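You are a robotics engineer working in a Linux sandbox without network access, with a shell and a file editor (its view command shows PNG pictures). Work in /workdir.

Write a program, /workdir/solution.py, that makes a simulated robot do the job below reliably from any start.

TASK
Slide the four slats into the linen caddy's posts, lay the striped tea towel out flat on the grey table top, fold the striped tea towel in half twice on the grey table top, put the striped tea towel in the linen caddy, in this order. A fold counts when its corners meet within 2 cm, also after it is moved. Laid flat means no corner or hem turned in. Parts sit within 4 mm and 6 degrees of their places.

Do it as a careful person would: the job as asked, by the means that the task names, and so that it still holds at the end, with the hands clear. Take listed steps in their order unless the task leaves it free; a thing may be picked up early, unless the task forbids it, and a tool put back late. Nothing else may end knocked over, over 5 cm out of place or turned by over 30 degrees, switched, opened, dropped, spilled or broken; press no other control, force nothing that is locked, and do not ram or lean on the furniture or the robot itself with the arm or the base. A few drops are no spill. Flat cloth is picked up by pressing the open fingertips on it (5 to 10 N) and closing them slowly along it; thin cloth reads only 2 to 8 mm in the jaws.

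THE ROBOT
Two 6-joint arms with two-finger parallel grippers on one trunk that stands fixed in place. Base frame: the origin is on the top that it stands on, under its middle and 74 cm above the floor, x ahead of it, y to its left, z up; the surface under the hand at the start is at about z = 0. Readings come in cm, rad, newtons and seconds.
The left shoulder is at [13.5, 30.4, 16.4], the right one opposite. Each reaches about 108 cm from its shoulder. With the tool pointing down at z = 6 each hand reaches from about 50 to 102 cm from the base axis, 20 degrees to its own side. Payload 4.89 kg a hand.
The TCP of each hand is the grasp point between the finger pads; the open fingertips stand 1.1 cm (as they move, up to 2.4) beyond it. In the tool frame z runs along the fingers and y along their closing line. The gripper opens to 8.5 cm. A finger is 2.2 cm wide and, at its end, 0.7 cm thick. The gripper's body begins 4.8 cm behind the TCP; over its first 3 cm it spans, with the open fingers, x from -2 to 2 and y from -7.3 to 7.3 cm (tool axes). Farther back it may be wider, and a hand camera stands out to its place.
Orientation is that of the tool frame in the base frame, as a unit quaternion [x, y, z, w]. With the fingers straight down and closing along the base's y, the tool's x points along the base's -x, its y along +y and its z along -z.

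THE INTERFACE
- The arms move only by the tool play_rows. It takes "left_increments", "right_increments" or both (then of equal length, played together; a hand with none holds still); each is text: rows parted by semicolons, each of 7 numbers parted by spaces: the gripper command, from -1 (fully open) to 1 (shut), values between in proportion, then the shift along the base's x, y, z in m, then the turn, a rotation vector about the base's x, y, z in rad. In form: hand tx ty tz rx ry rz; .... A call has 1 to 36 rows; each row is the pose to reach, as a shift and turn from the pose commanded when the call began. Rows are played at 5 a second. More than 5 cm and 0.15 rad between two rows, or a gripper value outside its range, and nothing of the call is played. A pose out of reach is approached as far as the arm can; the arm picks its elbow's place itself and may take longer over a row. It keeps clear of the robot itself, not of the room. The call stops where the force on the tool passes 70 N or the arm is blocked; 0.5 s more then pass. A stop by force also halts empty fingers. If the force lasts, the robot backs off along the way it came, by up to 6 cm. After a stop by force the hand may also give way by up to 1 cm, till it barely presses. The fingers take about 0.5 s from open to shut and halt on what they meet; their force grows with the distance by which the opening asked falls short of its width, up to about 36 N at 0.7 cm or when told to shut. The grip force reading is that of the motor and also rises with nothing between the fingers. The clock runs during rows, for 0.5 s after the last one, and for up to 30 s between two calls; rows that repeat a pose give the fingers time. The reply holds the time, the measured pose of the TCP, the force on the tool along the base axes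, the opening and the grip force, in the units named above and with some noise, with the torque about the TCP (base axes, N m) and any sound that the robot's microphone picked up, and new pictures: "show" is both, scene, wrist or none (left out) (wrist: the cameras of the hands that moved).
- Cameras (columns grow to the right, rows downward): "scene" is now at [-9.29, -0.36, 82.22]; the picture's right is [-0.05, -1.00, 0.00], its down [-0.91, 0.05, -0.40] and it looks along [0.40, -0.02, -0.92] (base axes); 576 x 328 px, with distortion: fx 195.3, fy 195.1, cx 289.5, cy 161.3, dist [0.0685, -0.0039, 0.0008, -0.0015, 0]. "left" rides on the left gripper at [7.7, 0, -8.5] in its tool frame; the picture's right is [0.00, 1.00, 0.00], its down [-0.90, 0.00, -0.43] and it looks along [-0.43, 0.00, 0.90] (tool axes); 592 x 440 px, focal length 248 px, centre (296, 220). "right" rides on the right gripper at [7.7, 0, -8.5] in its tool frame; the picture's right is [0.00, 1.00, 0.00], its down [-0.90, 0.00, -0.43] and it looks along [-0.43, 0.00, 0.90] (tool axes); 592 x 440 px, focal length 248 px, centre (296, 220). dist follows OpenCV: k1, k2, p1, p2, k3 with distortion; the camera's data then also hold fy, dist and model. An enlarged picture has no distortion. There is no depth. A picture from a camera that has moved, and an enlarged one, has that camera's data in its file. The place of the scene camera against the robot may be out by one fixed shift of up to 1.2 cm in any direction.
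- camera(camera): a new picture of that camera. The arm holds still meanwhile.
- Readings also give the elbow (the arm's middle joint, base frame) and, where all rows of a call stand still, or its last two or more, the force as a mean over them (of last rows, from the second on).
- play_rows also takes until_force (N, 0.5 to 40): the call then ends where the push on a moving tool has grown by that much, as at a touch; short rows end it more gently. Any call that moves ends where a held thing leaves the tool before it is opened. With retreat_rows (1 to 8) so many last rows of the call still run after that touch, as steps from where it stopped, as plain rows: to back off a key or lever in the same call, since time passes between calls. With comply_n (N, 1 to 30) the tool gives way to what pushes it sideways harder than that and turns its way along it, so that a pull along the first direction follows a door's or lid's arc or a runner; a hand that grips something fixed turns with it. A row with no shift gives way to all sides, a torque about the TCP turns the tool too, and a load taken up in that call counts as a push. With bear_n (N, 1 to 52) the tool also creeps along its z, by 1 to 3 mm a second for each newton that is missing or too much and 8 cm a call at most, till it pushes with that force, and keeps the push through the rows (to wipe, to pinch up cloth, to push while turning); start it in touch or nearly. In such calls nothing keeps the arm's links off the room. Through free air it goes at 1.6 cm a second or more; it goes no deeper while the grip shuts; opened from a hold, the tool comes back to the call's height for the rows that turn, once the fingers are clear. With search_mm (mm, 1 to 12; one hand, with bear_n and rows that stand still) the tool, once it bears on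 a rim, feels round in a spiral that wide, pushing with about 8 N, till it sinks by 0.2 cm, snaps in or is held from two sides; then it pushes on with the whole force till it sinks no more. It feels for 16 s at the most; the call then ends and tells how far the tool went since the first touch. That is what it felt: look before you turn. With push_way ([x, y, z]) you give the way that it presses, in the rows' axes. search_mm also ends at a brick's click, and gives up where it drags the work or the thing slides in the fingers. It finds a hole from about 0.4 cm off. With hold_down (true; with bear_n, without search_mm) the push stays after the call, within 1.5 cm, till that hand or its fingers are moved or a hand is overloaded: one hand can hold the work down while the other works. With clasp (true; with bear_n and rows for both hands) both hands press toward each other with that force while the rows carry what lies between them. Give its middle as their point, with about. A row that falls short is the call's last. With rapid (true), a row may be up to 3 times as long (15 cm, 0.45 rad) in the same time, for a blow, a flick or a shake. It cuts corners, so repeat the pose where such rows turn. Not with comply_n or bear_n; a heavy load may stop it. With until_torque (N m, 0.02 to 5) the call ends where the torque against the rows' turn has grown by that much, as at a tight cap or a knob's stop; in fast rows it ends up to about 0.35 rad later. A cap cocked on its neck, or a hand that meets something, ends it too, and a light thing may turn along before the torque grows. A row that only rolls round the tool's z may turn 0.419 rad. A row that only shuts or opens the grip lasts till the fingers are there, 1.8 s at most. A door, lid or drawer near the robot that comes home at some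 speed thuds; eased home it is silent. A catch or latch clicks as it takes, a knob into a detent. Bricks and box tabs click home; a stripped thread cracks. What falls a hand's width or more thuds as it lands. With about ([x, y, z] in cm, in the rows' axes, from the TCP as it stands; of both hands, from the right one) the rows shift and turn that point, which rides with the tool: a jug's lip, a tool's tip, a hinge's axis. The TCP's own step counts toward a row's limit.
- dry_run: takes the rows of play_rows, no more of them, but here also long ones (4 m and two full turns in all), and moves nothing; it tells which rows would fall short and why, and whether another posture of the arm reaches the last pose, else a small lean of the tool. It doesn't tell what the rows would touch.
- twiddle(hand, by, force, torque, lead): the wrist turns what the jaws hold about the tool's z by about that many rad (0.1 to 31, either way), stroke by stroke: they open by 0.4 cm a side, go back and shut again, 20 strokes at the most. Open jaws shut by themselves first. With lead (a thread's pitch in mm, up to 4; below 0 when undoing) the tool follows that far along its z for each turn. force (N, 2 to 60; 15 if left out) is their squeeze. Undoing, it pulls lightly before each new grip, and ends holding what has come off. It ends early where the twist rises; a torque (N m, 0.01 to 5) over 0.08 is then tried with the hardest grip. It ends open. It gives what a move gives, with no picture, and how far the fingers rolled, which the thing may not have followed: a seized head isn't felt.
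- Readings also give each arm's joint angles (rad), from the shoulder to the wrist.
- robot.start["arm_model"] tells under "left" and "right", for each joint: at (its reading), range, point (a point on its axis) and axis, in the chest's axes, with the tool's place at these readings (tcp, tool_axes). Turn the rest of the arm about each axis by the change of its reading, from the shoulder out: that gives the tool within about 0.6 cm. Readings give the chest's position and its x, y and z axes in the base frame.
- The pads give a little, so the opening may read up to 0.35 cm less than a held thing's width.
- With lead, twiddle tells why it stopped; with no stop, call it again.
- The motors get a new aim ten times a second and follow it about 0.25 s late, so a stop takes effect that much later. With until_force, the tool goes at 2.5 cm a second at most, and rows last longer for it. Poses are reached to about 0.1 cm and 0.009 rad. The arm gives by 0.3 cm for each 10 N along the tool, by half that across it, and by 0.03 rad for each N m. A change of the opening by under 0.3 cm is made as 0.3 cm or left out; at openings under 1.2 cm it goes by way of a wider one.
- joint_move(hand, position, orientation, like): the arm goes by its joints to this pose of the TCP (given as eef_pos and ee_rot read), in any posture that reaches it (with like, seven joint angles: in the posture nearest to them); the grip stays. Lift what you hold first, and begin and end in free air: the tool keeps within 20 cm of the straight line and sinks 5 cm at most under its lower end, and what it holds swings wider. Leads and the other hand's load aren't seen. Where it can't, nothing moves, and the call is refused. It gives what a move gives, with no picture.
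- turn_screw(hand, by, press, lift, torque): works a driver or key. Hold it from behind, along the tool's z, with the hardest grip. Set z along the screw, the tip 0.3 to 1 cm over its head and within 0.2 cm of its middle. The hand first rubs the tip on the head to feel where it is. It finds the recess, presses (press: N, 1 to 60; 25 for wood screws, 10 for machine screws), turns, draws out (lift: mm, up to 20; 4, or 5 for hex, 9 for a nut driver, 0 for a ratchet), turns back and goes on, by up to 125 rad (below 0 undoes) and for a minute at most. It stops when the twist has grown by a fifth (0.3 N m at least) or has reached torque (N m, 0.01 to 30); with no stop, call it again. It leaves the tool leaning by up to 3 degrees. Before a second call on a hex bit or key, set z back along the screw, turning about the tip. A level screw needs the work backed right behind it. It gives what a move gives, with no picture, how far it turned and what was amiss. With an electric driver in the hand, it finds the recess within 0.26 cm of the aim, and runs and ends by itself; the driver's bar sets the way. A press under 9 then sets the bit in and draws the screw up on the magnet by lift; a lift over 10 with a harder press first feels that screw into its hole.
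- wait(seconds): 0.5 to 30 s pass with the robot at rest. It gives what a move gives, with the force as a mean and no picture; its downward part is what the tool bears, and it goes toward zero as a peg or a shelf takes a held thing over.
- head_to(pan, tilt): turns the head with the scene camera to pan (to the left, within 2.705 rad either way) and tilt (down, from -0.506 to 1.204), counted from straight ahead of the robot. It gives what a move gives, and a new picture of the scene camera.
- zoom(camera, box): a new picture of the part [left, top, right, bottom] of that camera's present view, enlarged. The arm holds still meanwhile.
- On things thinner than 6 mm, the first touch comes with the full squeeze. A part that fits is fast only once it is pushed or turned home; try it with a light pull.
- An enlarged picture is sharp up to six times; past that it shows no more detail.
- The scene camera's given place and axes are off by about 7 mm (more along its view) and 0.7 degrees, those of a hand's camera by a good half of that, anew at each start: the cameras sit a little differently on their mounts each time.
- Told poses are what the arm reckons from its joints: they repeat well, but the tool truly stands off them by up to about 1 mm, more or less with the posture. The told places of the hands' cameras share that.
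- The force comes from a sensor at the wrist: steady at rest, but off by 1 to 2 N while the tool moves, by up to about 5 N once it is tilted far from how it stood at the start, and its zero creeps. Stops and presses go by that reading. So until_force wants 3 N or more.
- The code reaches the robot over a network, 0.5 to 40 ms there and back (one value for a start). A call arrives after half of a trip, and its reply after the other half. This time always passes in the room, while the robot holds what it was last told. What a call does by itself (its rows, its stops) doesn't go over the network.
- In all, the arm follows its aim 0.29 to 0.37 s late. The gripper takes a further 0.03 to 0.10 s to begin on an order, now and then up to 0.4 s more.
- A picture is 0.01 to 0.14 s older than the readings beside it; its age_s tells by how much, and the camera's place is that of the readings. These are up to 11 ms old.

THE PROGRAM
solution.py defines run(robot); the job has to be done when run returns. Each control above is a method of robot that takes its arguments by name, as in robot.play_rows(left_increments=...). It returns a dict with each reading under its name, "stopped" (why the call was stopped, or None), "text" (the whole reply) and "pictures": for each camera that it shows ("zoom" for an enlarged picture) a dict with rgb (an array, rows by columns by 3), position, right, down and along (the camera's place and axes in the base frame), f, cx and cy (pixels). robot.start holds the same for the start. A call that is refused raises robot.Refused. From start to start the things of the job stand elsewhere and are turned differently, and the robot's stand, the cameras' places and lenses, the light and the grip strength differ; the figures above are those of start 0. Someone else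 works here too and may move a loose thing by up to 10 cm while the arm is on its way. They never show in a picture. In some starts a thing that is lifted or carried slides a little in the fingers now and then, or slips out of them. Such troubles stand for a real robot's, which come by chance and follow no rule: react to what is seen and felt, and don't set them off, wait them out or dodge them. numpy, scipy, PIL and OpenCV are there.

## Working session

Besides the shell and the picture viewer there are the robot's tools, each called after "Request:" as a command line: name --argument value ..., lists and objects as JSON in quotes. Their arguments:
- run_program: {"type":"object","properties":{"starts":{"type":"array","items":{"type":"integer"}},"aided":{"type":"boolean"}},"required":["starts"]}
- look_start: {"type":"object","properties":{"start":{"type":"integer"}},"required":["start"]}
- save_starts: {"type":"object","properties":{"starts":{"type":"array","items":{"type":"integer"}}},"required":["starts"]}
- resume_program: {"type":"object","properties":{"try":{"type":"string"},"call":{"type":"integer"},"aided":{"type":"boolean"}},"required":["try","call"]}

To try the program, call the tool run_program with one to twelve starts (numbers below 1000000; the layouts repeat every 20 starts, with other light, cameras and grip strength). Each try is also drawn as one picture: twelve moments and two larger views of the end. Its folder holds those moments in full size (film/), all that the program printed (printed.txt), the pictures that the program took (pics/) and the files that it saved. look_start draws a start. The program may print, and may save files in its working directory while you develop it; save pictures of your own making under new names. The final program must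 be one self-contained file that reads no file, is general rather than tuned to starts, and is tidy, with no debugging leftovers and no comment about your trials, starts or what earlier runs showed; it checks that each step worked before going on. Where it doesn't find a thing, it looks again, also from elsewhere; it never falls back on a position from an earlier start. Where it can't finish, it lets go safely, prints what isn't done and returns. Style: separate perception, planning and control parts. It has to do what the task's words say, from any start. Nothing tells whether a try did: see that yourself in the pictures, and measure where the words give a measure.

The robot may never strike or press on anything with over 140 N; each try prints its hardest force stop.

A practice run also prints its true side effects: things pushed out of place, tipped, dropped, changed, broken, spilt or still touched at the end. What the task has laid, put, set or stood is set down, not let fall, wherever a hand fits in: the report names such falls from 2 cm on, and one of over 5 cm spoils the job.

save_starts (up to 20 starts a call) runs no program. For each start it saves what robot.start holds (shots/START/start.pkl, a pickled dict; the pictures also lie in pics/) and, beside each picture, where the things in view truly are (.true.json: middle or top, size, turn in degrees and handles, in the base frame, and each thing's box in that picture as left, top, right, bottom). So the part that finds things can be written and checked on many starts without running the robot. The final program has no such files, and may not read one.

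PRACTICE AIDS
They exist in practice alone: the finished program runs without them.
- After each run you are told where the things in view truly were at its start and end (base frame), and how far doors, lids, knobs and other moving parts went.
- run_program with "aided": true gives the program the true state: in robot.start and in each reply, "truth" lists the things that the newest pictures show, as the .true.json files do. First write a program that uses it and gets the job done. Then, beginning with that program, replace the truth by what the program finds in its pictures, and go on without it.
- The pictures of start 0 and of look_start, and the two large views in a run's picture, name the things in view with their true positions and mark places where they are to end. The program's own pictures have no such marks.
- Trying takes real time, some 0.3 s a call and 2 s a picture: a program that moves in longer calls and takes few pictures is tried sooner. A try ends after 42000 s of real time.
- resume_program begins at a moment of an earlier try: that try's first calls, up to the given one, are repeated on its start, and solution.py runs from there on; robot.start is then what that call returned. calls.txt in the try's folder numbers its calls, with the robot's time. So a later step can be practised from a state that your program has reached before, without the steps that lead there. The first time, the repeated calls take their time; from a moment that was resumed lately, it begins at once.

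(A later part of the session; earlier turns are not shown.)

View /workdir/v/a.png

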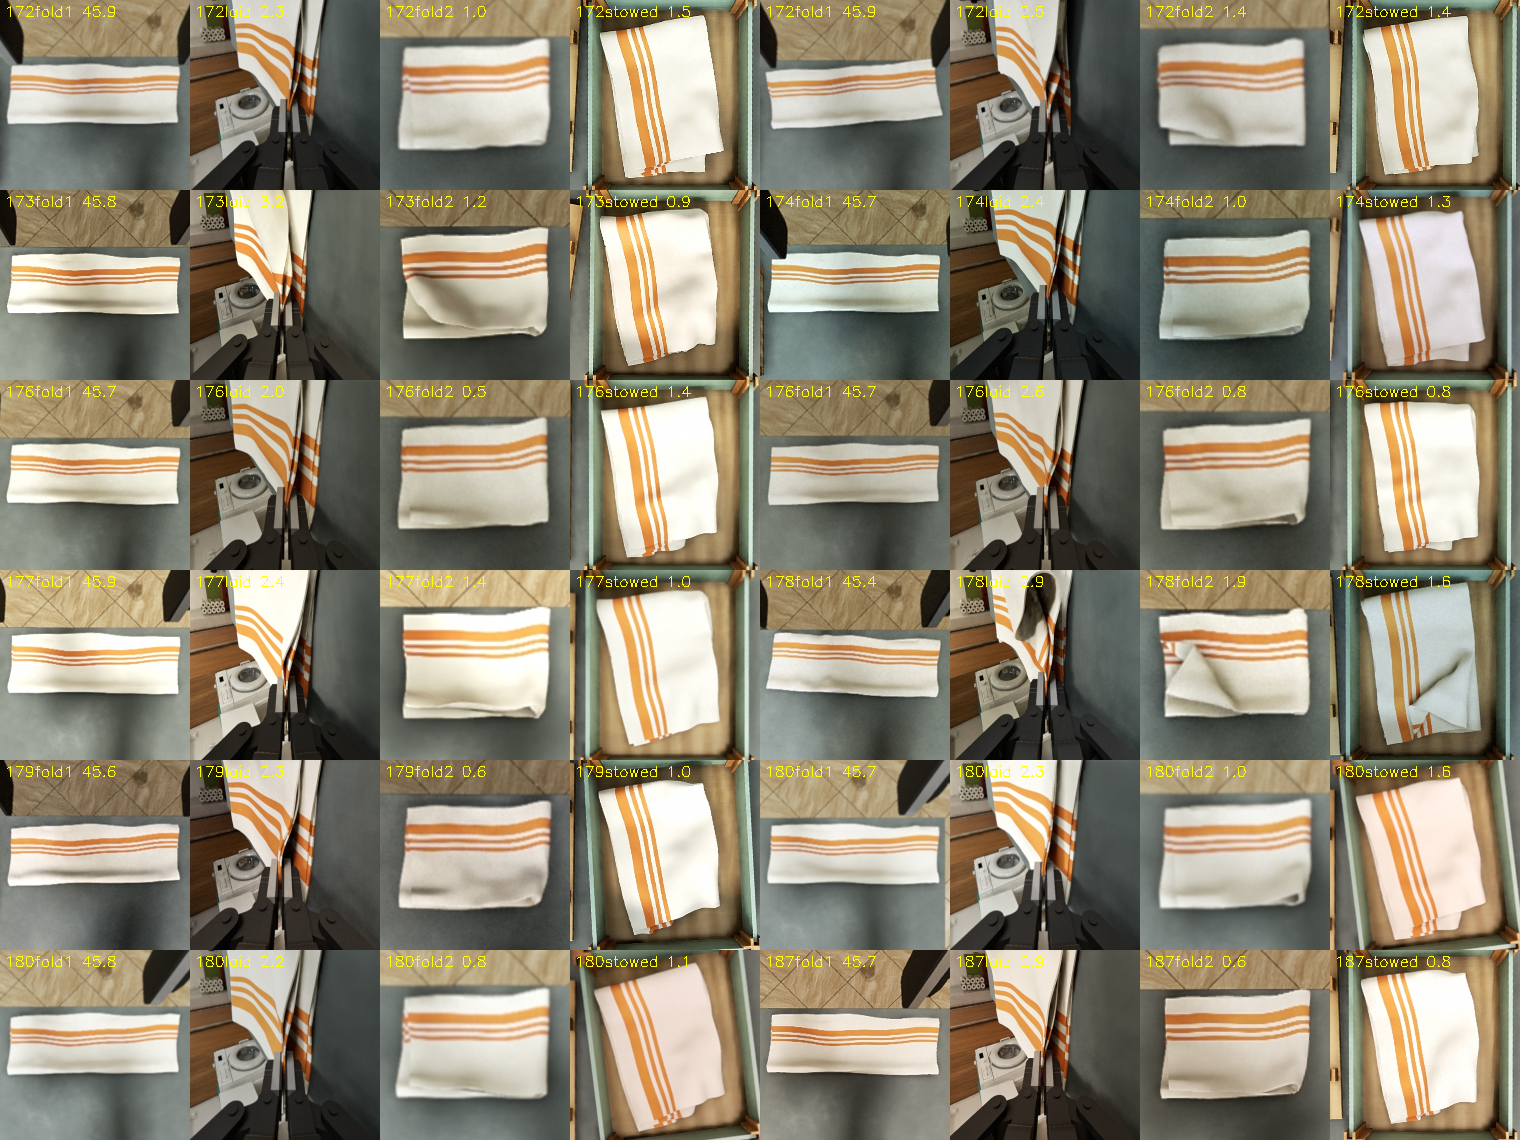

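```bash
cd /workdir && ls && wc -l src/* && cat build.sh && cat src/74_towel.py
```

```text
__pycache__
build.sh
dev
model
old
pics
runs
shots
solution.py
src
start0
v
   55 src/00_head.py
  107 src/10_geometry.py
   63 src/20_view.py
  306 src/30_rigid.py
  246 src/40_cloth.py
   92 src/50_poses.py
   82 src/52_slat_plans.py
  225 src/54_towel_plans.py
  147 src/60_control.py
  157 src/70_survey.py
  195 src/72_slats.py
  350 src/74_towel.py
   21 src/90_run.py
 2046 total
#!/bin/bash
# usage: build.sh [experiment]   (no argument: the final program)
cd /workdir
if [ -z "$1" ]; then cat src/*.py > solution.py; else cat src/*.py dev/harness.py dev/common.py dev/$1.py > solution.py; fi
python3 -m py_compile solution.py && wc -l solution.py
mkdir -p /tmp/099_start1 && cd /tmp/099_start1 && python3 -c "import runpy; runpy.run_path('/workdir/solution.py')['run']; print('loads')"


# ======================================================================================
# The job: the towel
# ======================================================================================

TUNE = dict(aside=2.8, stow_aside=3.9, over=1.5, inset=7.0, bend=1.15)


def peek(tag=''):
    pass


class ClothHands:
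    """The ways in which the hands take hold of cloth, move it and let it go."""

    def __init__(self, arms):
        self.arms = arms

    def holds(self, hand):
        return self.arms.widths[hand] == 0.0 and 0.1 < self.arms.opening(hand) < 2.0

    def check(self, hands):
        if not all(map(self.holds, hands)):
            raise Setback("the towel is not in the fingers")

    def touch(self, hand):
        free = self.arms.force(hand)[2]
        for _ in range(3):
            self.arms.push(hand, -3.0 * UP, 4.0)
            if self.arms.force(hand)[2] > free + 0.9:
                return

    def gather(self, hands, widths, anchor, press=0.2):
        """Press the open fingertips on the cloth through these openings; the finger on the anchor's side stays put."""
        arms = self.arms
        for hand in hands:
            self.touch(hand)
        shifts = [(tip_reach(width) - tip_reach(widths[0]) - press + 0.02 * (k % 2)) * UP + (widths[0] - width) / 2 * anchor
                  for k, width in enumerate(widths)]
        arms.follow({hand: [arms.aims[hand].shifted(shift) for shift in shifts] for hand in hands}, dict.fromkeys(hands, widths))
        arms.shift(hands, 2.0 * UP)

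    def close(self, hands, width, anchor=0.0):
        """Take up the cloth between the open fingers; tells whether they hold it."""
        self.gather(hands, np.r_[np.arange(width, 2.6, -0.45), 2.1, 1.4, 0.0], anchor)
        return all(map(self.holds, hands))

    def pinch(self, poses, width=PINCH_OPENING, anchor=0.0, height=CLEAR_HEIGHT):
        self.arms.travel({hand: pose.shifted(1.5 * UP) for hand, pose in poses.items()}, height, width=width)
        return self.close(poses, width, anchor)

    def carry(self, *stances, step=2.5):
        self.arms.lead(*stances, step=step)
        self.check(stances[0].poses())

    def pull(self):
        """The force with which the towel draws the two hands together."""
        return (self.arms.force(RIGHT)[1] - self.arms.force(LEFT)[1]) / 2

    def tighten(self, step):
        """Draw the hands apart until the cloth between them is taut; returns their span."""
        self.arms.rest()
        slack, rail = self.pull(), Rail.of(self.arms.aims)
        while self.pull() < slack + 1.3:
            if rail.span > np.hypot(TOWEL_LONG, TOWEL_SHORT):
                raise Setback("the towel doesn't come taut between the hands")
            rail = replace(rail, span=rail.span + step)
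            self.carry(rail)
        return rail.span

    def shake(self, hands):
        swings = 4.8 * np.sin(np.arange(1, 13) * np.pi / 2)
        self.arms.follow({hand: [self.arms.aims[hand].shifted([swing, 0.0, 0.0]) for swing in swings] for hand in hands})
        self.arms.rest(1.5)
        self.check(hands)

    def stroke_off(self, width, length, height):
        """Open both hands, and stroke the cloth that was in them flat toward the robot."""
        self.arms.grip(HANDS, width)
        low = replace(Rail.of(self.arms.aims), z=height + tip_reach(width) - FINGERTIP)
        self.arms.lead(low, replace(low, x=low.x - length), replace(low, x=low.x - length, z=4.0), step=1.5)

    def slide(self, start, goal):
        """Draw the cloth over the table under the right hand's open fingertips."""
        arms = self.arms
        arms.travel({RIGHT: start.shifted(1.5 * UP)}, width=SLIDING_OPENING)
        self.touch(RIGHT)
        goal = goal.shifted((arms.aims[RIGHT].place[2] - goal.place[2]) * UP)
        stopped = arms.follow(straight_paths(arms.aims, {RIGHT: goal}, 2.0), bear_n=4.0)
        arms.aims[RIGHT] = arms.pose(RIGHT)
        if stopped:
            raise Setback(stopped)

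    def scoop(self, x, edge):
        """Take what stands out over the table's right edge by its faces, lifting it from below."""
        arms, holds = self.arms, scoop_holds(x, edge)
        arms.travel(Hold(x, edge - 8.0, 11.0, 0.75).poses(), width=SCOOP_OPENINGS[0])
        try:
            arms.lead(replace(holds[0], y=edge - 4.0), holds[0], step=3.5)
            peek('scoop')
            arms.follow({RIGHT: [hold.poses()[RIGHT] for hold in holds]}, {RIGHT: SCOOP_OPENINGS})
            arms.grip([RIGHT], 0.0)
            self.check([RIGHT])
        except Setback:
            self.leave_edge(holds[-1])
            raise
        peek('gripped')
        return holds[-1]

    def leave_edge(self, hold):
        self.arms.grip([RIGHT], SCOOP_OPENINGS[0])
        self.arms.lead(replace(hold, y=hold.y - 5.0), Hold(hold.x, hold.y - 7.5, 11.0, 0.75), step=3.5)

    def bend_up(self, x, edge):
        """Bend up the corners of a hem that lies at this x and stands out over the table's right edge."""
        bent, eased_off = bending_holds(self.scoop(x - 0.8, edge))
        try:
            self.arms.lead(bent, eased_off, step=3.0)
        finally:
            self.leave_edge(eased_off)
        peek('bent')

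    def smooth(self, corner, inward, yaw, height):
        """Stroke the right hand's closed fingertips out toward a corner, and press it down."""
        start, end = (tip_pose(corner + inside * inward, height, yaw) for inside in (5.0, 1.0))
        self.arms.travel({RIGHT: start}, width=0.5)
        self.arms.move({RIGHT: end}, step=1.5)
        self.touch(RIGHT)
        self.arms.move({RIGHT: raised(self.arms.aims[RIGHT], CLEAR_HEIGHT)})


class TowelFolder:
    """Spreads the towel, folds it twice and lays it in the caddy."""

    def __init__(self, arms, cameras, watch):
        self.arms, self.cameras, self.watch = arms, cameras, watch
        self.hands = ClothHands(arms)
        self.room = None
        self.turnovers = self.failures = 0
        self.last_attempt = False
        self.flaws = []

    def put_away(self, attempts=4):
        """Do it all, from the start again where a step fails; returns what is amiss after the last attempt."""
        turns = iter(range(attempts - 1, -1, -1))

        def attempt():
            self.last_attempt = next(turns) == 0
            strip = self.checked(self.fold_lengthwise(self.spread()), 1, "after the first fold")
            pack = self.checked(self.fold_across(strip), 2, "after the second fold")
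            return self.checked(self.stow(pack), 2, "in the caddy")

        keep_trying(attempt, self.let_go, attempts, "the towel can't be folded and stowed")
        return self.flaws

    def checked(self, towel, folds, where):
        if towel is None:
            raise Setback(f"the towel is not to be seen {where}")
        if not towel.lies_folded(folds):
            flaw = f"the towel's corners don't meet {where}"
            if not self.last_attempt:
                raise Setback(flaw)
            self.flaws.append(flaw)
        return towel

    def glance(self, hand):
        """The towel as this hand sees it on the table; the other hand stays put if it holds the towel."""
        caddy = self.watch.caddy
        x = min(self.room.far - 27.0, 43.0) if self.room else caddy.pose.place[0] - 5.0
        y = caddy.pose.place[1]
        pose = viewpoint([x, y - (41.0 if hand == RIGHT else 19.0), 0.0], 0.0, 0.13, 54.0)
        idle = {other: OUT_OF_THE_WAY[other] for other in HANDS if not self.hands.holds(other)}
        self.arms.travel(idle | {hand: pose}, width=FULL_OPENING)
        self.arms.rest()
        view = self.cameras.look(hand, block((47.0, y - 46.0), (30.0, 42.0), 0.0))
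        self.room = replace(self.room, caddy=caddy) if self.room else find_room(view, caddy)
        return self.room and Towel.on_table(view, self.room)

    def look(self, hands=(RIGHT, LEFT)):
        towel = next(filter(None, map(self.glance, hands)), None)
        if towel is None:
            raise Setback("the towel is not to be seen")
        return towel

    def look_into_caddy(self):
        return Towel.in_caddy(self.watch.measure(), self.watch.caddy)

    def fetch(self):
        """The towel on the table; if it is in the caddy, it is taken out first."""
        towel = self.glance(RIGHT)
        if towel is None:
            stowed = self.look_into_caddy()
            if stowed:
                self.take_out(stowed)
        return towel or self.look()

    def spread(self):
        return keep_trying(self.flatten, self.let_go, 16, "the towel doesn't come to lie flat")

    def flatten(self):
        """Bring the towel one step nearer to lying flat; returns it once it does, with its corners ready to be taken."""
        towel = self.fetch()
        flat = towel.lies_flat() and can_fold(towel, self.room)
        if flat and self.corners_stand(towel.hem(NEAR)):
            return towel
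        ends = None if self.failures or self.turnovers >= 3 else hem_ends(towel, self.room)
        self.turnovers = self.turnovers + 1 if ends and not flat else 0
        self.failures += 1
        if ends:
            self.take_hem(ends)
        else:
            self.take_up(towel, self.failures - 1)
        self.lay_out()
        self.failures = 0
        return None

    def corners_stand(self, hem):
        """Whether the rim stands up a little at both of these corners, so that the jaws will get it by its faces."""
        rail, views = replace(hem_rail(hem, PINCH_ASIDE, 0.5), z=5.0), {hand: [] for hand in HANDS}
        for ahead in (9.0, 0.0):
            self.arms.travel(replace(rail, x=rail.x + ahead).poses(), height=7.0, width=PINCH_OPENING)
            self.arms.rest()
            for hand in HANDS:
                views[hand].append(self.cameras.look(hand, block(hem[hand].place + 2.5 * hem[hand].inward, (4.5, 4.5), 2.0)))
        return all(rim_height(views[hand], hem[hand]) > 0.7 for hand in HANDS)

    def take_hem(self, ends):
        self.hands.pinch({hand: corner_pinch(hand, ends[hand]) for hand in HANDS}, CORNER_OPENING)
        for hand in HANDS:
            if not self.hands.holds(hand):
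                self.take_corner(hand, ends[hand])

    def take_corner(self, hand, corner):
        if not any(self.hands.pinch({hand: corner_pinch(hand, corner, deeper)}, CORNER_OPENING) for deeper in (0.0, 1.2)):
            raise Setback("the fingers don't get hold of the towel")

    def take_up(self, towel, rank):
        """Draw the towel out by one corner, the best one or one of lower rank, so that the other hand finds a second."""
        choices = first_holds(towel, self.room)
        if not choices:
            raise Setback("the towel is out of reach")
        holder, corner = choices[rank % len(choices)]
        self.watch.stand_back()
        self.take_corner(holder, corner)
        self.trail(holder)
        corner = second_hold(self.look([OTHER[holder]]), self.room, OTHER[holder], self.arms.aims[holder].place)
        if corner is None:
            raise Setback("no second corner is within reach")
        self.take_corner(OTHER[holder], corner)

    def trail(self, hand):
        """Let the towel hang from one hand and draw it out along the table."""
        arms, room = self.arms, self.room
        start, end = np.array([44.0, room.left - 6.0]), np.array([44.0, max(room.right + 4.0, room.left - 60.0)])
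        while not within_reach(hand, at_height(end, 2 * CLEAR_HEIGHT)):
            end[1] += 1.0
        while reach_to_spare(hand, at_height(start, 58.0)) < 0.0 and start[0] > 25.0:
            start[0] -= 1.0
        arms.travel({OTHER[hand]: FAR_ASIDE[OTHER[hand]]})
        arms.move({hand: raised(arms.aims[hand], 22.0)}, {hand: tip_pose(start, 55.0, np.pi / 2)})
        self.hands.shake([hand])
        arms.move({hand: tip_pose(end, 0.6, np.pi / 2)}, step=3.5)

    def lay_out(self):
        """Stretch the towel between the hands and draw it over the far edge onto the table."""
        arms, hands = self.arms, self.hands
        aloft = replace(hanging_rail(self.room, Rail.of(arms.aims).span - 1.0, 36.0), x=48.0, lean=0.0)
        arms.move({hand: raised(arms.aims[hand], 18.0) for hand in HANDS}, aloft.poses(), step=3.5)
        span = hands.tighten(0.8)
        hands.carry(replace(aloft, span=span - 0.8))
        hands.shake(HANDS)
        beyond = hanging_rail(self.room, span - 0.4, 31.0)
        hands.carry(beyond, step=3.0)
        arms.rest()
        hands.carry(replace(beyond, x=beyond.x - 2.0, z=18.0), spreading_rail(self.room, beyond.span))
        hands.stroke_off(PINCH_OPENING, 5.0, 0.4)

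    def fold_lengthwise(self, towel):
        """Take the near hem by its raised corners and lay it on the far one."""
        arms, hands, near = self.arms, self.hands, towel.hem(NEAR)
        hands.pinch(hem_rail(near, PINCH_ASIDE, 0.5).poses(), anchor=at_height(near[LEFT].edge), height=0.0)
        hands.check(HANDS)
        peek('pinched')
        *arch, laid = folding_rails(Rail.of(arms.aims), towel.hem(FAR))
        hands.carry(*arch, laid, step=2.0)
        arms.grip(HANDS, 1.6)
        arms.lead(replace(laid, x=laid.x + 4.0, lean=-0.15), replace(laid, x=laid.x + 4.0, z=6.0, lean=0.0), step=1.2)
        return self.look()

    def fold_across(self, strip):
        """Slide the strip's right end over the table's edge, take it there and turn it over onto the left end."""
        arms, hands, edge = self.arms, self.hands, self.room.right
        overhang = 2.0 + np.clip(strip.size()[FAR] - TOWEL_LONG, 0.4, 1.4)
        hands.slide(*edge_slide(strip, FAR_RIGHT, 5.3, (strip.oblong()[FAR_LEFT][0], edge - overhang)))
        corners = self.look().oblong()
        if abs(corners[FAR_LEFT][1] - (edge - overhang + strip.size()[FAR])) > 2.0:
            raise Setback("the towel has not slid along with the fingers")
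        hands.bend_up(corners[FAR_RIGHT][0], edge)
        hold = hands.scoop(corners[FAR_RIGHT][0] - TUNE['aside'], edge)
        depth = hold.y - (edge - overhang)
        laid = Hold(corners[FAR_LEFT][0] - TUNE['aside'], corners[FAR_LEFT][1] - depth - 0.1, 1.6, -1.05)
        hands.carry(*turnover_holds(hold, laid), step=2.2)
        peek('laid')
        arms.lead(replace(laid, z=laid.z + 0.6), width=1.4)
        arms.lead(replace(laid, y=laid.y + depth + 2.0, z=laid.z + 0.6), step=1.0)
        arms.lead(replace(laid, y=laid.y + depth + 3.0, z=10.0, tilt=-0.5), step=4.0)
        peek('free')
        hands.smooth(corners[FAR_LEFT], unit([-1.0, -1.0]), -np.pi / 4, 1.2)
        return self.look()

    def stow(self, pack):
        """Turn the folded towel round, take its open end and draw it over the caddy's far wall onto the floor."""
        arms, hands, edge = self.arms, self.hands, self.room.right
        corner = (self.room.far - 26.0, edge - 2.8)
        hands.slide(*edge_slide(pack, FAR_LEFT, 7.0, corner))
        self.watch.measure()
        self.watch.stand_back()
        hold = hands.scoop(corner[0] + TUNE['stow_aside'], edge)
        hands.carry(Hold(hold.x, edge + 5.0, 10.0, 0.6), Hold(hold.x, edge + 14.0, 29.0))
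        peek('hanging')
        caddy, across = self.watch.caddy, TOWEL_SHORT / 4 - TUNE['stow_aside']
        hands.carry(caddy_hold(caddy, 16.0, -across / 2, 29.0, 0.4), step=3.0)
        hands.carry(caddy_hold(caddy, 15.0, -across / 2, 16.0, 0.4), caddy_hold(caddy, 3.0, across / 2 + TUNE['over'], 8.0, 0.5), step=2.0)
        peek('wall')
        hands.carry(caddy_hold(caddy, -4.0, across + TUNE['over'], 5.2, 0.5), caddy_hold(caddy, -8.0, across, 3.4, 0.4), step=1.8)
        peek('in')
        arms.grip([RIGHT], 1.8)
        arms.lead(caddy_hold(caddy, -10.0, across, 6.0, 0.4), caddy_hold(caddy, -10.0, across, 11.0), step=1.5)
        peek('free')
        spot = caddy_hold(caddy, -10.0, TOWEL_SHORT / 4, 0.0)
        hands.smooth(np.array([spot.x, spot.y]), direction(spot.yaw + np.pi / 4), spot.yaw, CADDY_FLOOR + 1.2)
        return self.look_into_caddy()

    def take_out(self, towel):
        """Lift the towel out of the caddy and draw it out along the table."""
        self.watch.stand_back()
        self.hands.pinch({RIGHT: floor_pinch(towel, self.watch.caddy)}, CORNER_OPENING)
        self.hands.check([RIGHT])
        self.trail(RIGHT)
        self.let_go()

    def let_go(self):
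        """After a setback: lay down what is still held, and open both hands."""
        arms, holds = self.arms, self.hands.holds
        for hand in sorted(HANDS, key=lambda each: holds(each) * arms.opening(each)):
            if holds(hand) and not holds(OTHER[hand]) and arms.aims[hand].place[2] > FINGERTIP + 3.0:
                self.trail(hand)
            arms.grip([hand], PINCH_OPENING)
            arms.travel({hand: OUT_OF_THE_WAY[hand]})
```

```bash
cd /workdir && cat src/54_towel_plans.py src/90_run.py
```

```text
# ======================================================================================
# Planning: the towel
# ======================================================================================

PINCH_OPENING = 3.6
PINCH_ASIDE = 2.2
PINCH_RADIUS = 31.0
CORNER_OPENING = 4.9
HANDS_APART = 17.0
CADDY_BERTH = 4.0
SLIDING_OPENING = 7.5
SCOOP_TILT = 1.3
SCOOP_OPENINGS = (6.0, 4.8, 3.6, 2.4)


def tips_at(point, turn):
    """The pose, turned so from fingers down, that has the closed fingertips at this point."""
    return Pose(np.array(point, float), turn * FINGERS_DOWN).nudged([0.0, 0.0, -FINGERTIP, 0.0, 0.0, 0.0])


def tip_pose(place, height, yaw):
    """Fingers down, with their tips so high over this place."""
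    return tips_at(at_height(place, height), spin(yaw))


@dataclass(frozen=True)
class Rail:
    """A stance of both hands: side by side round a point at their tips' height, with their cameras outside.

    The lean tells how far the fingers point ahead instead of down.
    """
    x: float
    y: float
    z: float
    span: float
    turn: float = 0.0
    lean: float = 0.0

    @staticmethod
    def of(poses):
        left, right = (poses[hand].outward(FINGERTIP * UP) for hand in HANDS)
        lean = np.arcsin(poses[LEFT].turn.apply(UP)[0])
        return Rail(*(left + right) / 2, distance(left, right), wrap(heading(left - right) - np.pi / 2), lean)

    def poses(self):
        half = at_height(self.span / 2 * left_of(direction(self.turn)))
        return {hand: tips_at((self.x, self.y, self.z) + SIDE[hand] * half,
                              Rotation.from_euler("YZ", [-self.lean, self.turn - SIDE[hand] * np.pi / 2]))
                for hand in HANDS}

    def within_reach(self):
        wrist = self.poses()[LEFT].outward(-TOOL_LENGTH * UP)
        return reach_to_spare(LEFT, wrist - TOOL_LENGTH * UP) > 0.5


@dataclass(frozen=True)
class Hold:
    """A stance of the right hand: the place of its tips, and how far the fingers point left instead of down."""
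    x: float
    y: float
    z: float
    tilt: float = 0.0
    yaw: float = 0.0
    bank: float = 0.0

    @staticmethod
    def of(poses):
        yaw, bank, tilt = (poses[RIGHT].turn * FINGERS_DOWN.inv()).as_euler("ZYX")
        return Hold(*poses[RIGHT].outward(FINGERTIP * UP), tilt, yaw, bank)

    def poses(self):
        return {RIGHT: tips_at((self.x, self.y, self.z), Rotation.from_euler("ZYX", [self.yaw, self.bank, self.tilt]))}


def blend(first, last, part):
    return type(first)(*(1 - part) * np.array(astuple(first)) + part * np.array(astuple(last)))


def stance_paths(stances, step):
    """Paths from stance to stance, going at most so many cm in a row."""
    stages = []
    for first, last in zip(stances, stances[1:]):
        rough = [blend(first, last, part).poses() for part in np.linspace(0.0, 1.0, 7)]
        stride = max(max(distance(a[hand].place, b[hand].place), 32 * (a[hand].turn * b[hand].turn.inv()).magnitude())
                     for a, b in zip(rough, rough[1:]) for hand in a)
        stages += [blend(first, last, part).poses() for part in eased(6 * stride / step)]
    return {hand: [stage[hand] for stage in stages] for hand in stages[0]}


def corner_pinch(hand, corner, deeper=0.0):
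    """A true corner is taken by its hem, with the outer fingertip down on the table; any other from both sides."""
    place, yaw, lean = corner.place + 2.0 * corner.inward, heading(corner.inward), np.zeros(2)
    if corner.is_true:
        across = corner.handedness * left_of(corner.hem)
        place, yaw = corner.place + PINCH_ASIDE * corner.hem + (CORNER_OPENING / 2 - 0.6) * across, heading(corner.hem)
        lean = 0.05 * left_of(-across)
    twist = wrist_angle(hand, place, yaw)
    yaw += np.clip(twist, 0.1 - WRIST_RANGE, WRIST_RANGE - 0.1) - twist
    return tips_at(at_height(place + deeper * corner.inward), Rotation.from_rotvec(at_height(lean)) * spin(yaw))


def is_free(hand, pose, width, room):
    """Whether the fingers can be set down on the table in this pose."""
    fingers = pose.outward(finger_skin(width))
    return (distance(pose.place[:2], ARM_BASE[hand]) > PINCH_RADIUS - 1.0 and within_reach(hand, pose.place + 8.0 * UP)
            and pose.place[0] < room.far - 0.5 and pose.place[1] > room.right + 0.5
            and min(wall.gap(fingers) for wall in [room.caddy, *slots(room.caddy)]) > 0.2)


def can_pinch(hand, corner, room):
    return is_free(hand, corner_pinch(hand, corner), CORNER_OPENING, room)


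def hem_rail(hem, aside, depth):
    """The stance over a hem's corners, so far from its ends and so far inside it."""
    left, right = (hem[hand].place + aside * hem[hand].hem + depth * hem[hand].edge for hand in HANDS)
    return Rail(*(left + right) / 2, 0.0, distance(left, right), heading(left - right) - np.pi / 2)


def can_fold(towel, room):
    return all(can_pinch(hand, corner, room) for side in (FAR, NEAR) for hand, corner in towel.hem(side).items())


def leads_to(corner, place):
    """Whether this is a true corner whose hem may well end at that place."""
    way = place[:2] - corner.place
    return corner.is_true and corner.hem @ unit(way) > 0.8 and -8.0 < np.linalg.norm(way) - TOWEL_LONG < 1.5


def hem_ends(towel, room):
    """The two ends of a hem, one for each hand. By its far hem the towel is turned over, which bares tucked corners."""
    pairs = [{LEFT: left, RIGHT: right} for left, right in itertools.permutations(towel.corners, 2)
             if left.place[1] > right.place[1] and (leads_to(left, right.place) or leads_to(right, left.place))
             and towel.hem_shows(left.place, right.place)
             and can_pinch(LEFT, left, room) and can_pinch(RIGHT, right, room)]
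    clear = [pair for pair in pairs if pair[LEFT].is_true and pair[RIGHT].is_true and not towel.lies_open()]
    return max(clear or pairs, key=lambda pair: pair[LEFT].place[0], default=None)


def first_holds(towel, room):
    """The hands and corners by which the towel can be taken up, best first. An open towel has its sides swapped."""
    swap = towel.lies_open()
    choices = [(hand, corner) for hand in HANDS for corner in towel.corners if can_pinch(hand, corner, room)]
    return sorted(choices, reverse=True, key=lambda choice: (
        choice[0] == RIGHT, choice[1].score + choice[1].freedom + swap * choice[1].place[1] / TOWEL_LONG))


def second_hold(towel, room, hand, held):
    """The corner for the free hand: the other end of the held hem, or else the farthest one."""
    choices = [corner for corner in towel.corners
               if SIDE[hand] * (corner.place[1] - held[1]) > HANDS_APART and can_pinch(hand, corner, room)]
    return max(choices, default=None,
               key=lambda corner: (leads_to(corner, held), distance(corner.place, held[:2]) + 8.0 * corner.is_true))


def hanging_rail(room, span, height):
    """Where the towel hangs free beyond the table's far edge; the hands lean out as far as that needs."""
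    rail = Rail(room.far + 3.0, room.left - CADDY_BERTH - max(span + 2 * PINCH_ASIDE, TOWEL_LONG) / 2, height, span)
    while rail.lean < 0.55 and not rail.within_reach():
        rail = replace(rail, lean=rail.lean + 0.05)
    return rail


def spreading_rail(room, span):
    """Where the held hem is laid, so that the towel lies on the table and the right hand can pinch it again."""
    rail = replace(hanging_rail(room, span, 0.5), x=room.far - TOWEL_SHORT + 0.3, lean=0.0)
    if span > TOWEL_LONG:
        rail = replace(rail, x=min(rail.x + 4.0, 37.0))
    while (distance(rail.poses()[RIGHT].place[:2], ARM_BASE[RIGHT]) < PINCH_RADIUS + 2.8
           and rail.y - span / 2 > room.right + 5.0 and rail.y + span / 2 > -23.0):
        rail = replace(rail, y=rail.y - 0.5)
    return rail


def folding_rails(held, far_hem):
    """The arch on which the near hem is laid on the far one; fingers that lean back leave its corners flat."""
    laid = replace(hem_rail(far_hem, PINCH_ASIDE, 2.15), z=1.6, span=held.span, lean=-0.25)
    return [replace(blend(held, laid, part), z=height) for part, height in ((0.2, 7.0), (0.5, 11.5), (0.8, 8.0))] + [laid]


def edge_slide(towel, corner, inside, goal):
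    """The poses between which two fingertips, so far inside one end, slide the towel until that end points
    to the right and has this corner at the goal."""
    corners = towel.oblong()
    ends = 0.42 * corners[[NEAR_RIGHT, NEAR_LEFT]] + 0.58 * corners[[FAR_RIGHT, FAR_LEFT]]
    along = unit(ends[1] - ends[0])
    side = 1.0 if corner == FAR_RIGHT else -1.0
    start = tip_pose(ends[int(side < 0)] + side * inside * along, 0.0, heading(along))
    turned = tip_pose(start.place, 0.0, side * np.pi / 2)
    return start, turned.shifted(at_height(goal) - turned.outward(start.inward(at_height(corners[corner]))))


def scoop_holds(x, edge):
    """The stances in which the closing lower fingertip rises close beside the table's right edge."""
    return [Hold(x, edge - 0.35 + 0.7 * part, 0.3 - 0.55 * part, SCOOP_TILT)
            for part in np.linspace(1.0, 0.0, len(SCOOP_OPENINGS))]


def bending_holds(hold):
    """The stances in which the held hem band is bent up well, and then about as far as it stays by itself."""
    return [replace(hold, x=hold.x - 1.55 * (1 - np.cos(angle)), z=hold.z + 1.55 * np.sin(angle), bank=-angle)
            for angle in (TUNE['bend'], TUNE['bend'] - 0.8)]


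def turnover_holds(hold, laid):
    """The arch over which the strip's end is turned. It comes down from the near side, which draws the free side flat."""
    arch = [(0.2, 0.0, 10.0, 0.6), (0.5, 0.33, 17.0, 0.0), (0.68, 0.85, 13.0, -0.6), (0.8, 1.0, 8.0, -1.0),
            (0.91, 0.33, 4.5, -1.05), (0.97, 0.0, 3.2, -1.05)]
    return [replace(blend(hold, laid, part), x=blend(hold, laid, part).x - TUNE['inset'] * nearer, z=height, tilt=tilt)
            for part, nearer, height, tilt in arch] + [laid]


def caddy_hold(caddy, along, across, height, tilt=0.0):
    """A stance over the caddy in which the fingers lean toward its far wall."""
    yaw = wrap(caddy.pose.yaw, np.pi)
    return Hold(*caddy.pose.place + spin(yaw).apply([along, across, height]), tilt, yaw - np.pi / 2)


def floor_pinch(towel, caddy):
    """A pinch on a towel in the caddy, as far from its outline as the walls allow."""
    place = TOWEL_MAP.places(ndimage.maximum_position(ndimage.distance_transform_edt(towel.cells)))
    place = caddy.pose.outward(np.clip(caddy.pose.inward(at_height(place)), -7.5, 7.5))
    return tip_pose(place, CADDY_FLOOR + 1.0, wrap(caddy.pose.yaw, np.pi) + np.pi / 2)


# ======================================================================================
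# The job: from start to end
# ======================================================================================

def run(robot):
    arms = Arms(robot)
    cameras = Cameras(robot, arms)
    watch = CaddyWatch(arms, cameras)
    to_do = ["sliding in the slats", "laying out, folding and stowing the towel"]
    try:
        keep_trying(watch.get_bearings, watch.stand_back, 3, "the caddy can't be located")
        SlatFitter(arms, cameras, watch).fit_all()
        to_do.pop(0)
        flaws = TowelFolder(arms, cameras, watch).put_away()
        print(f"Not done properly: {'; '.join(flaws)}." if flaws else "Done: the folded towel lies in the finished caddy.")
    except Setback as setback:
        print(f"Not done: {'; '.join(to_do)} ({setback}).")
    with suppress(Setback):
        watch.stand_back()
```

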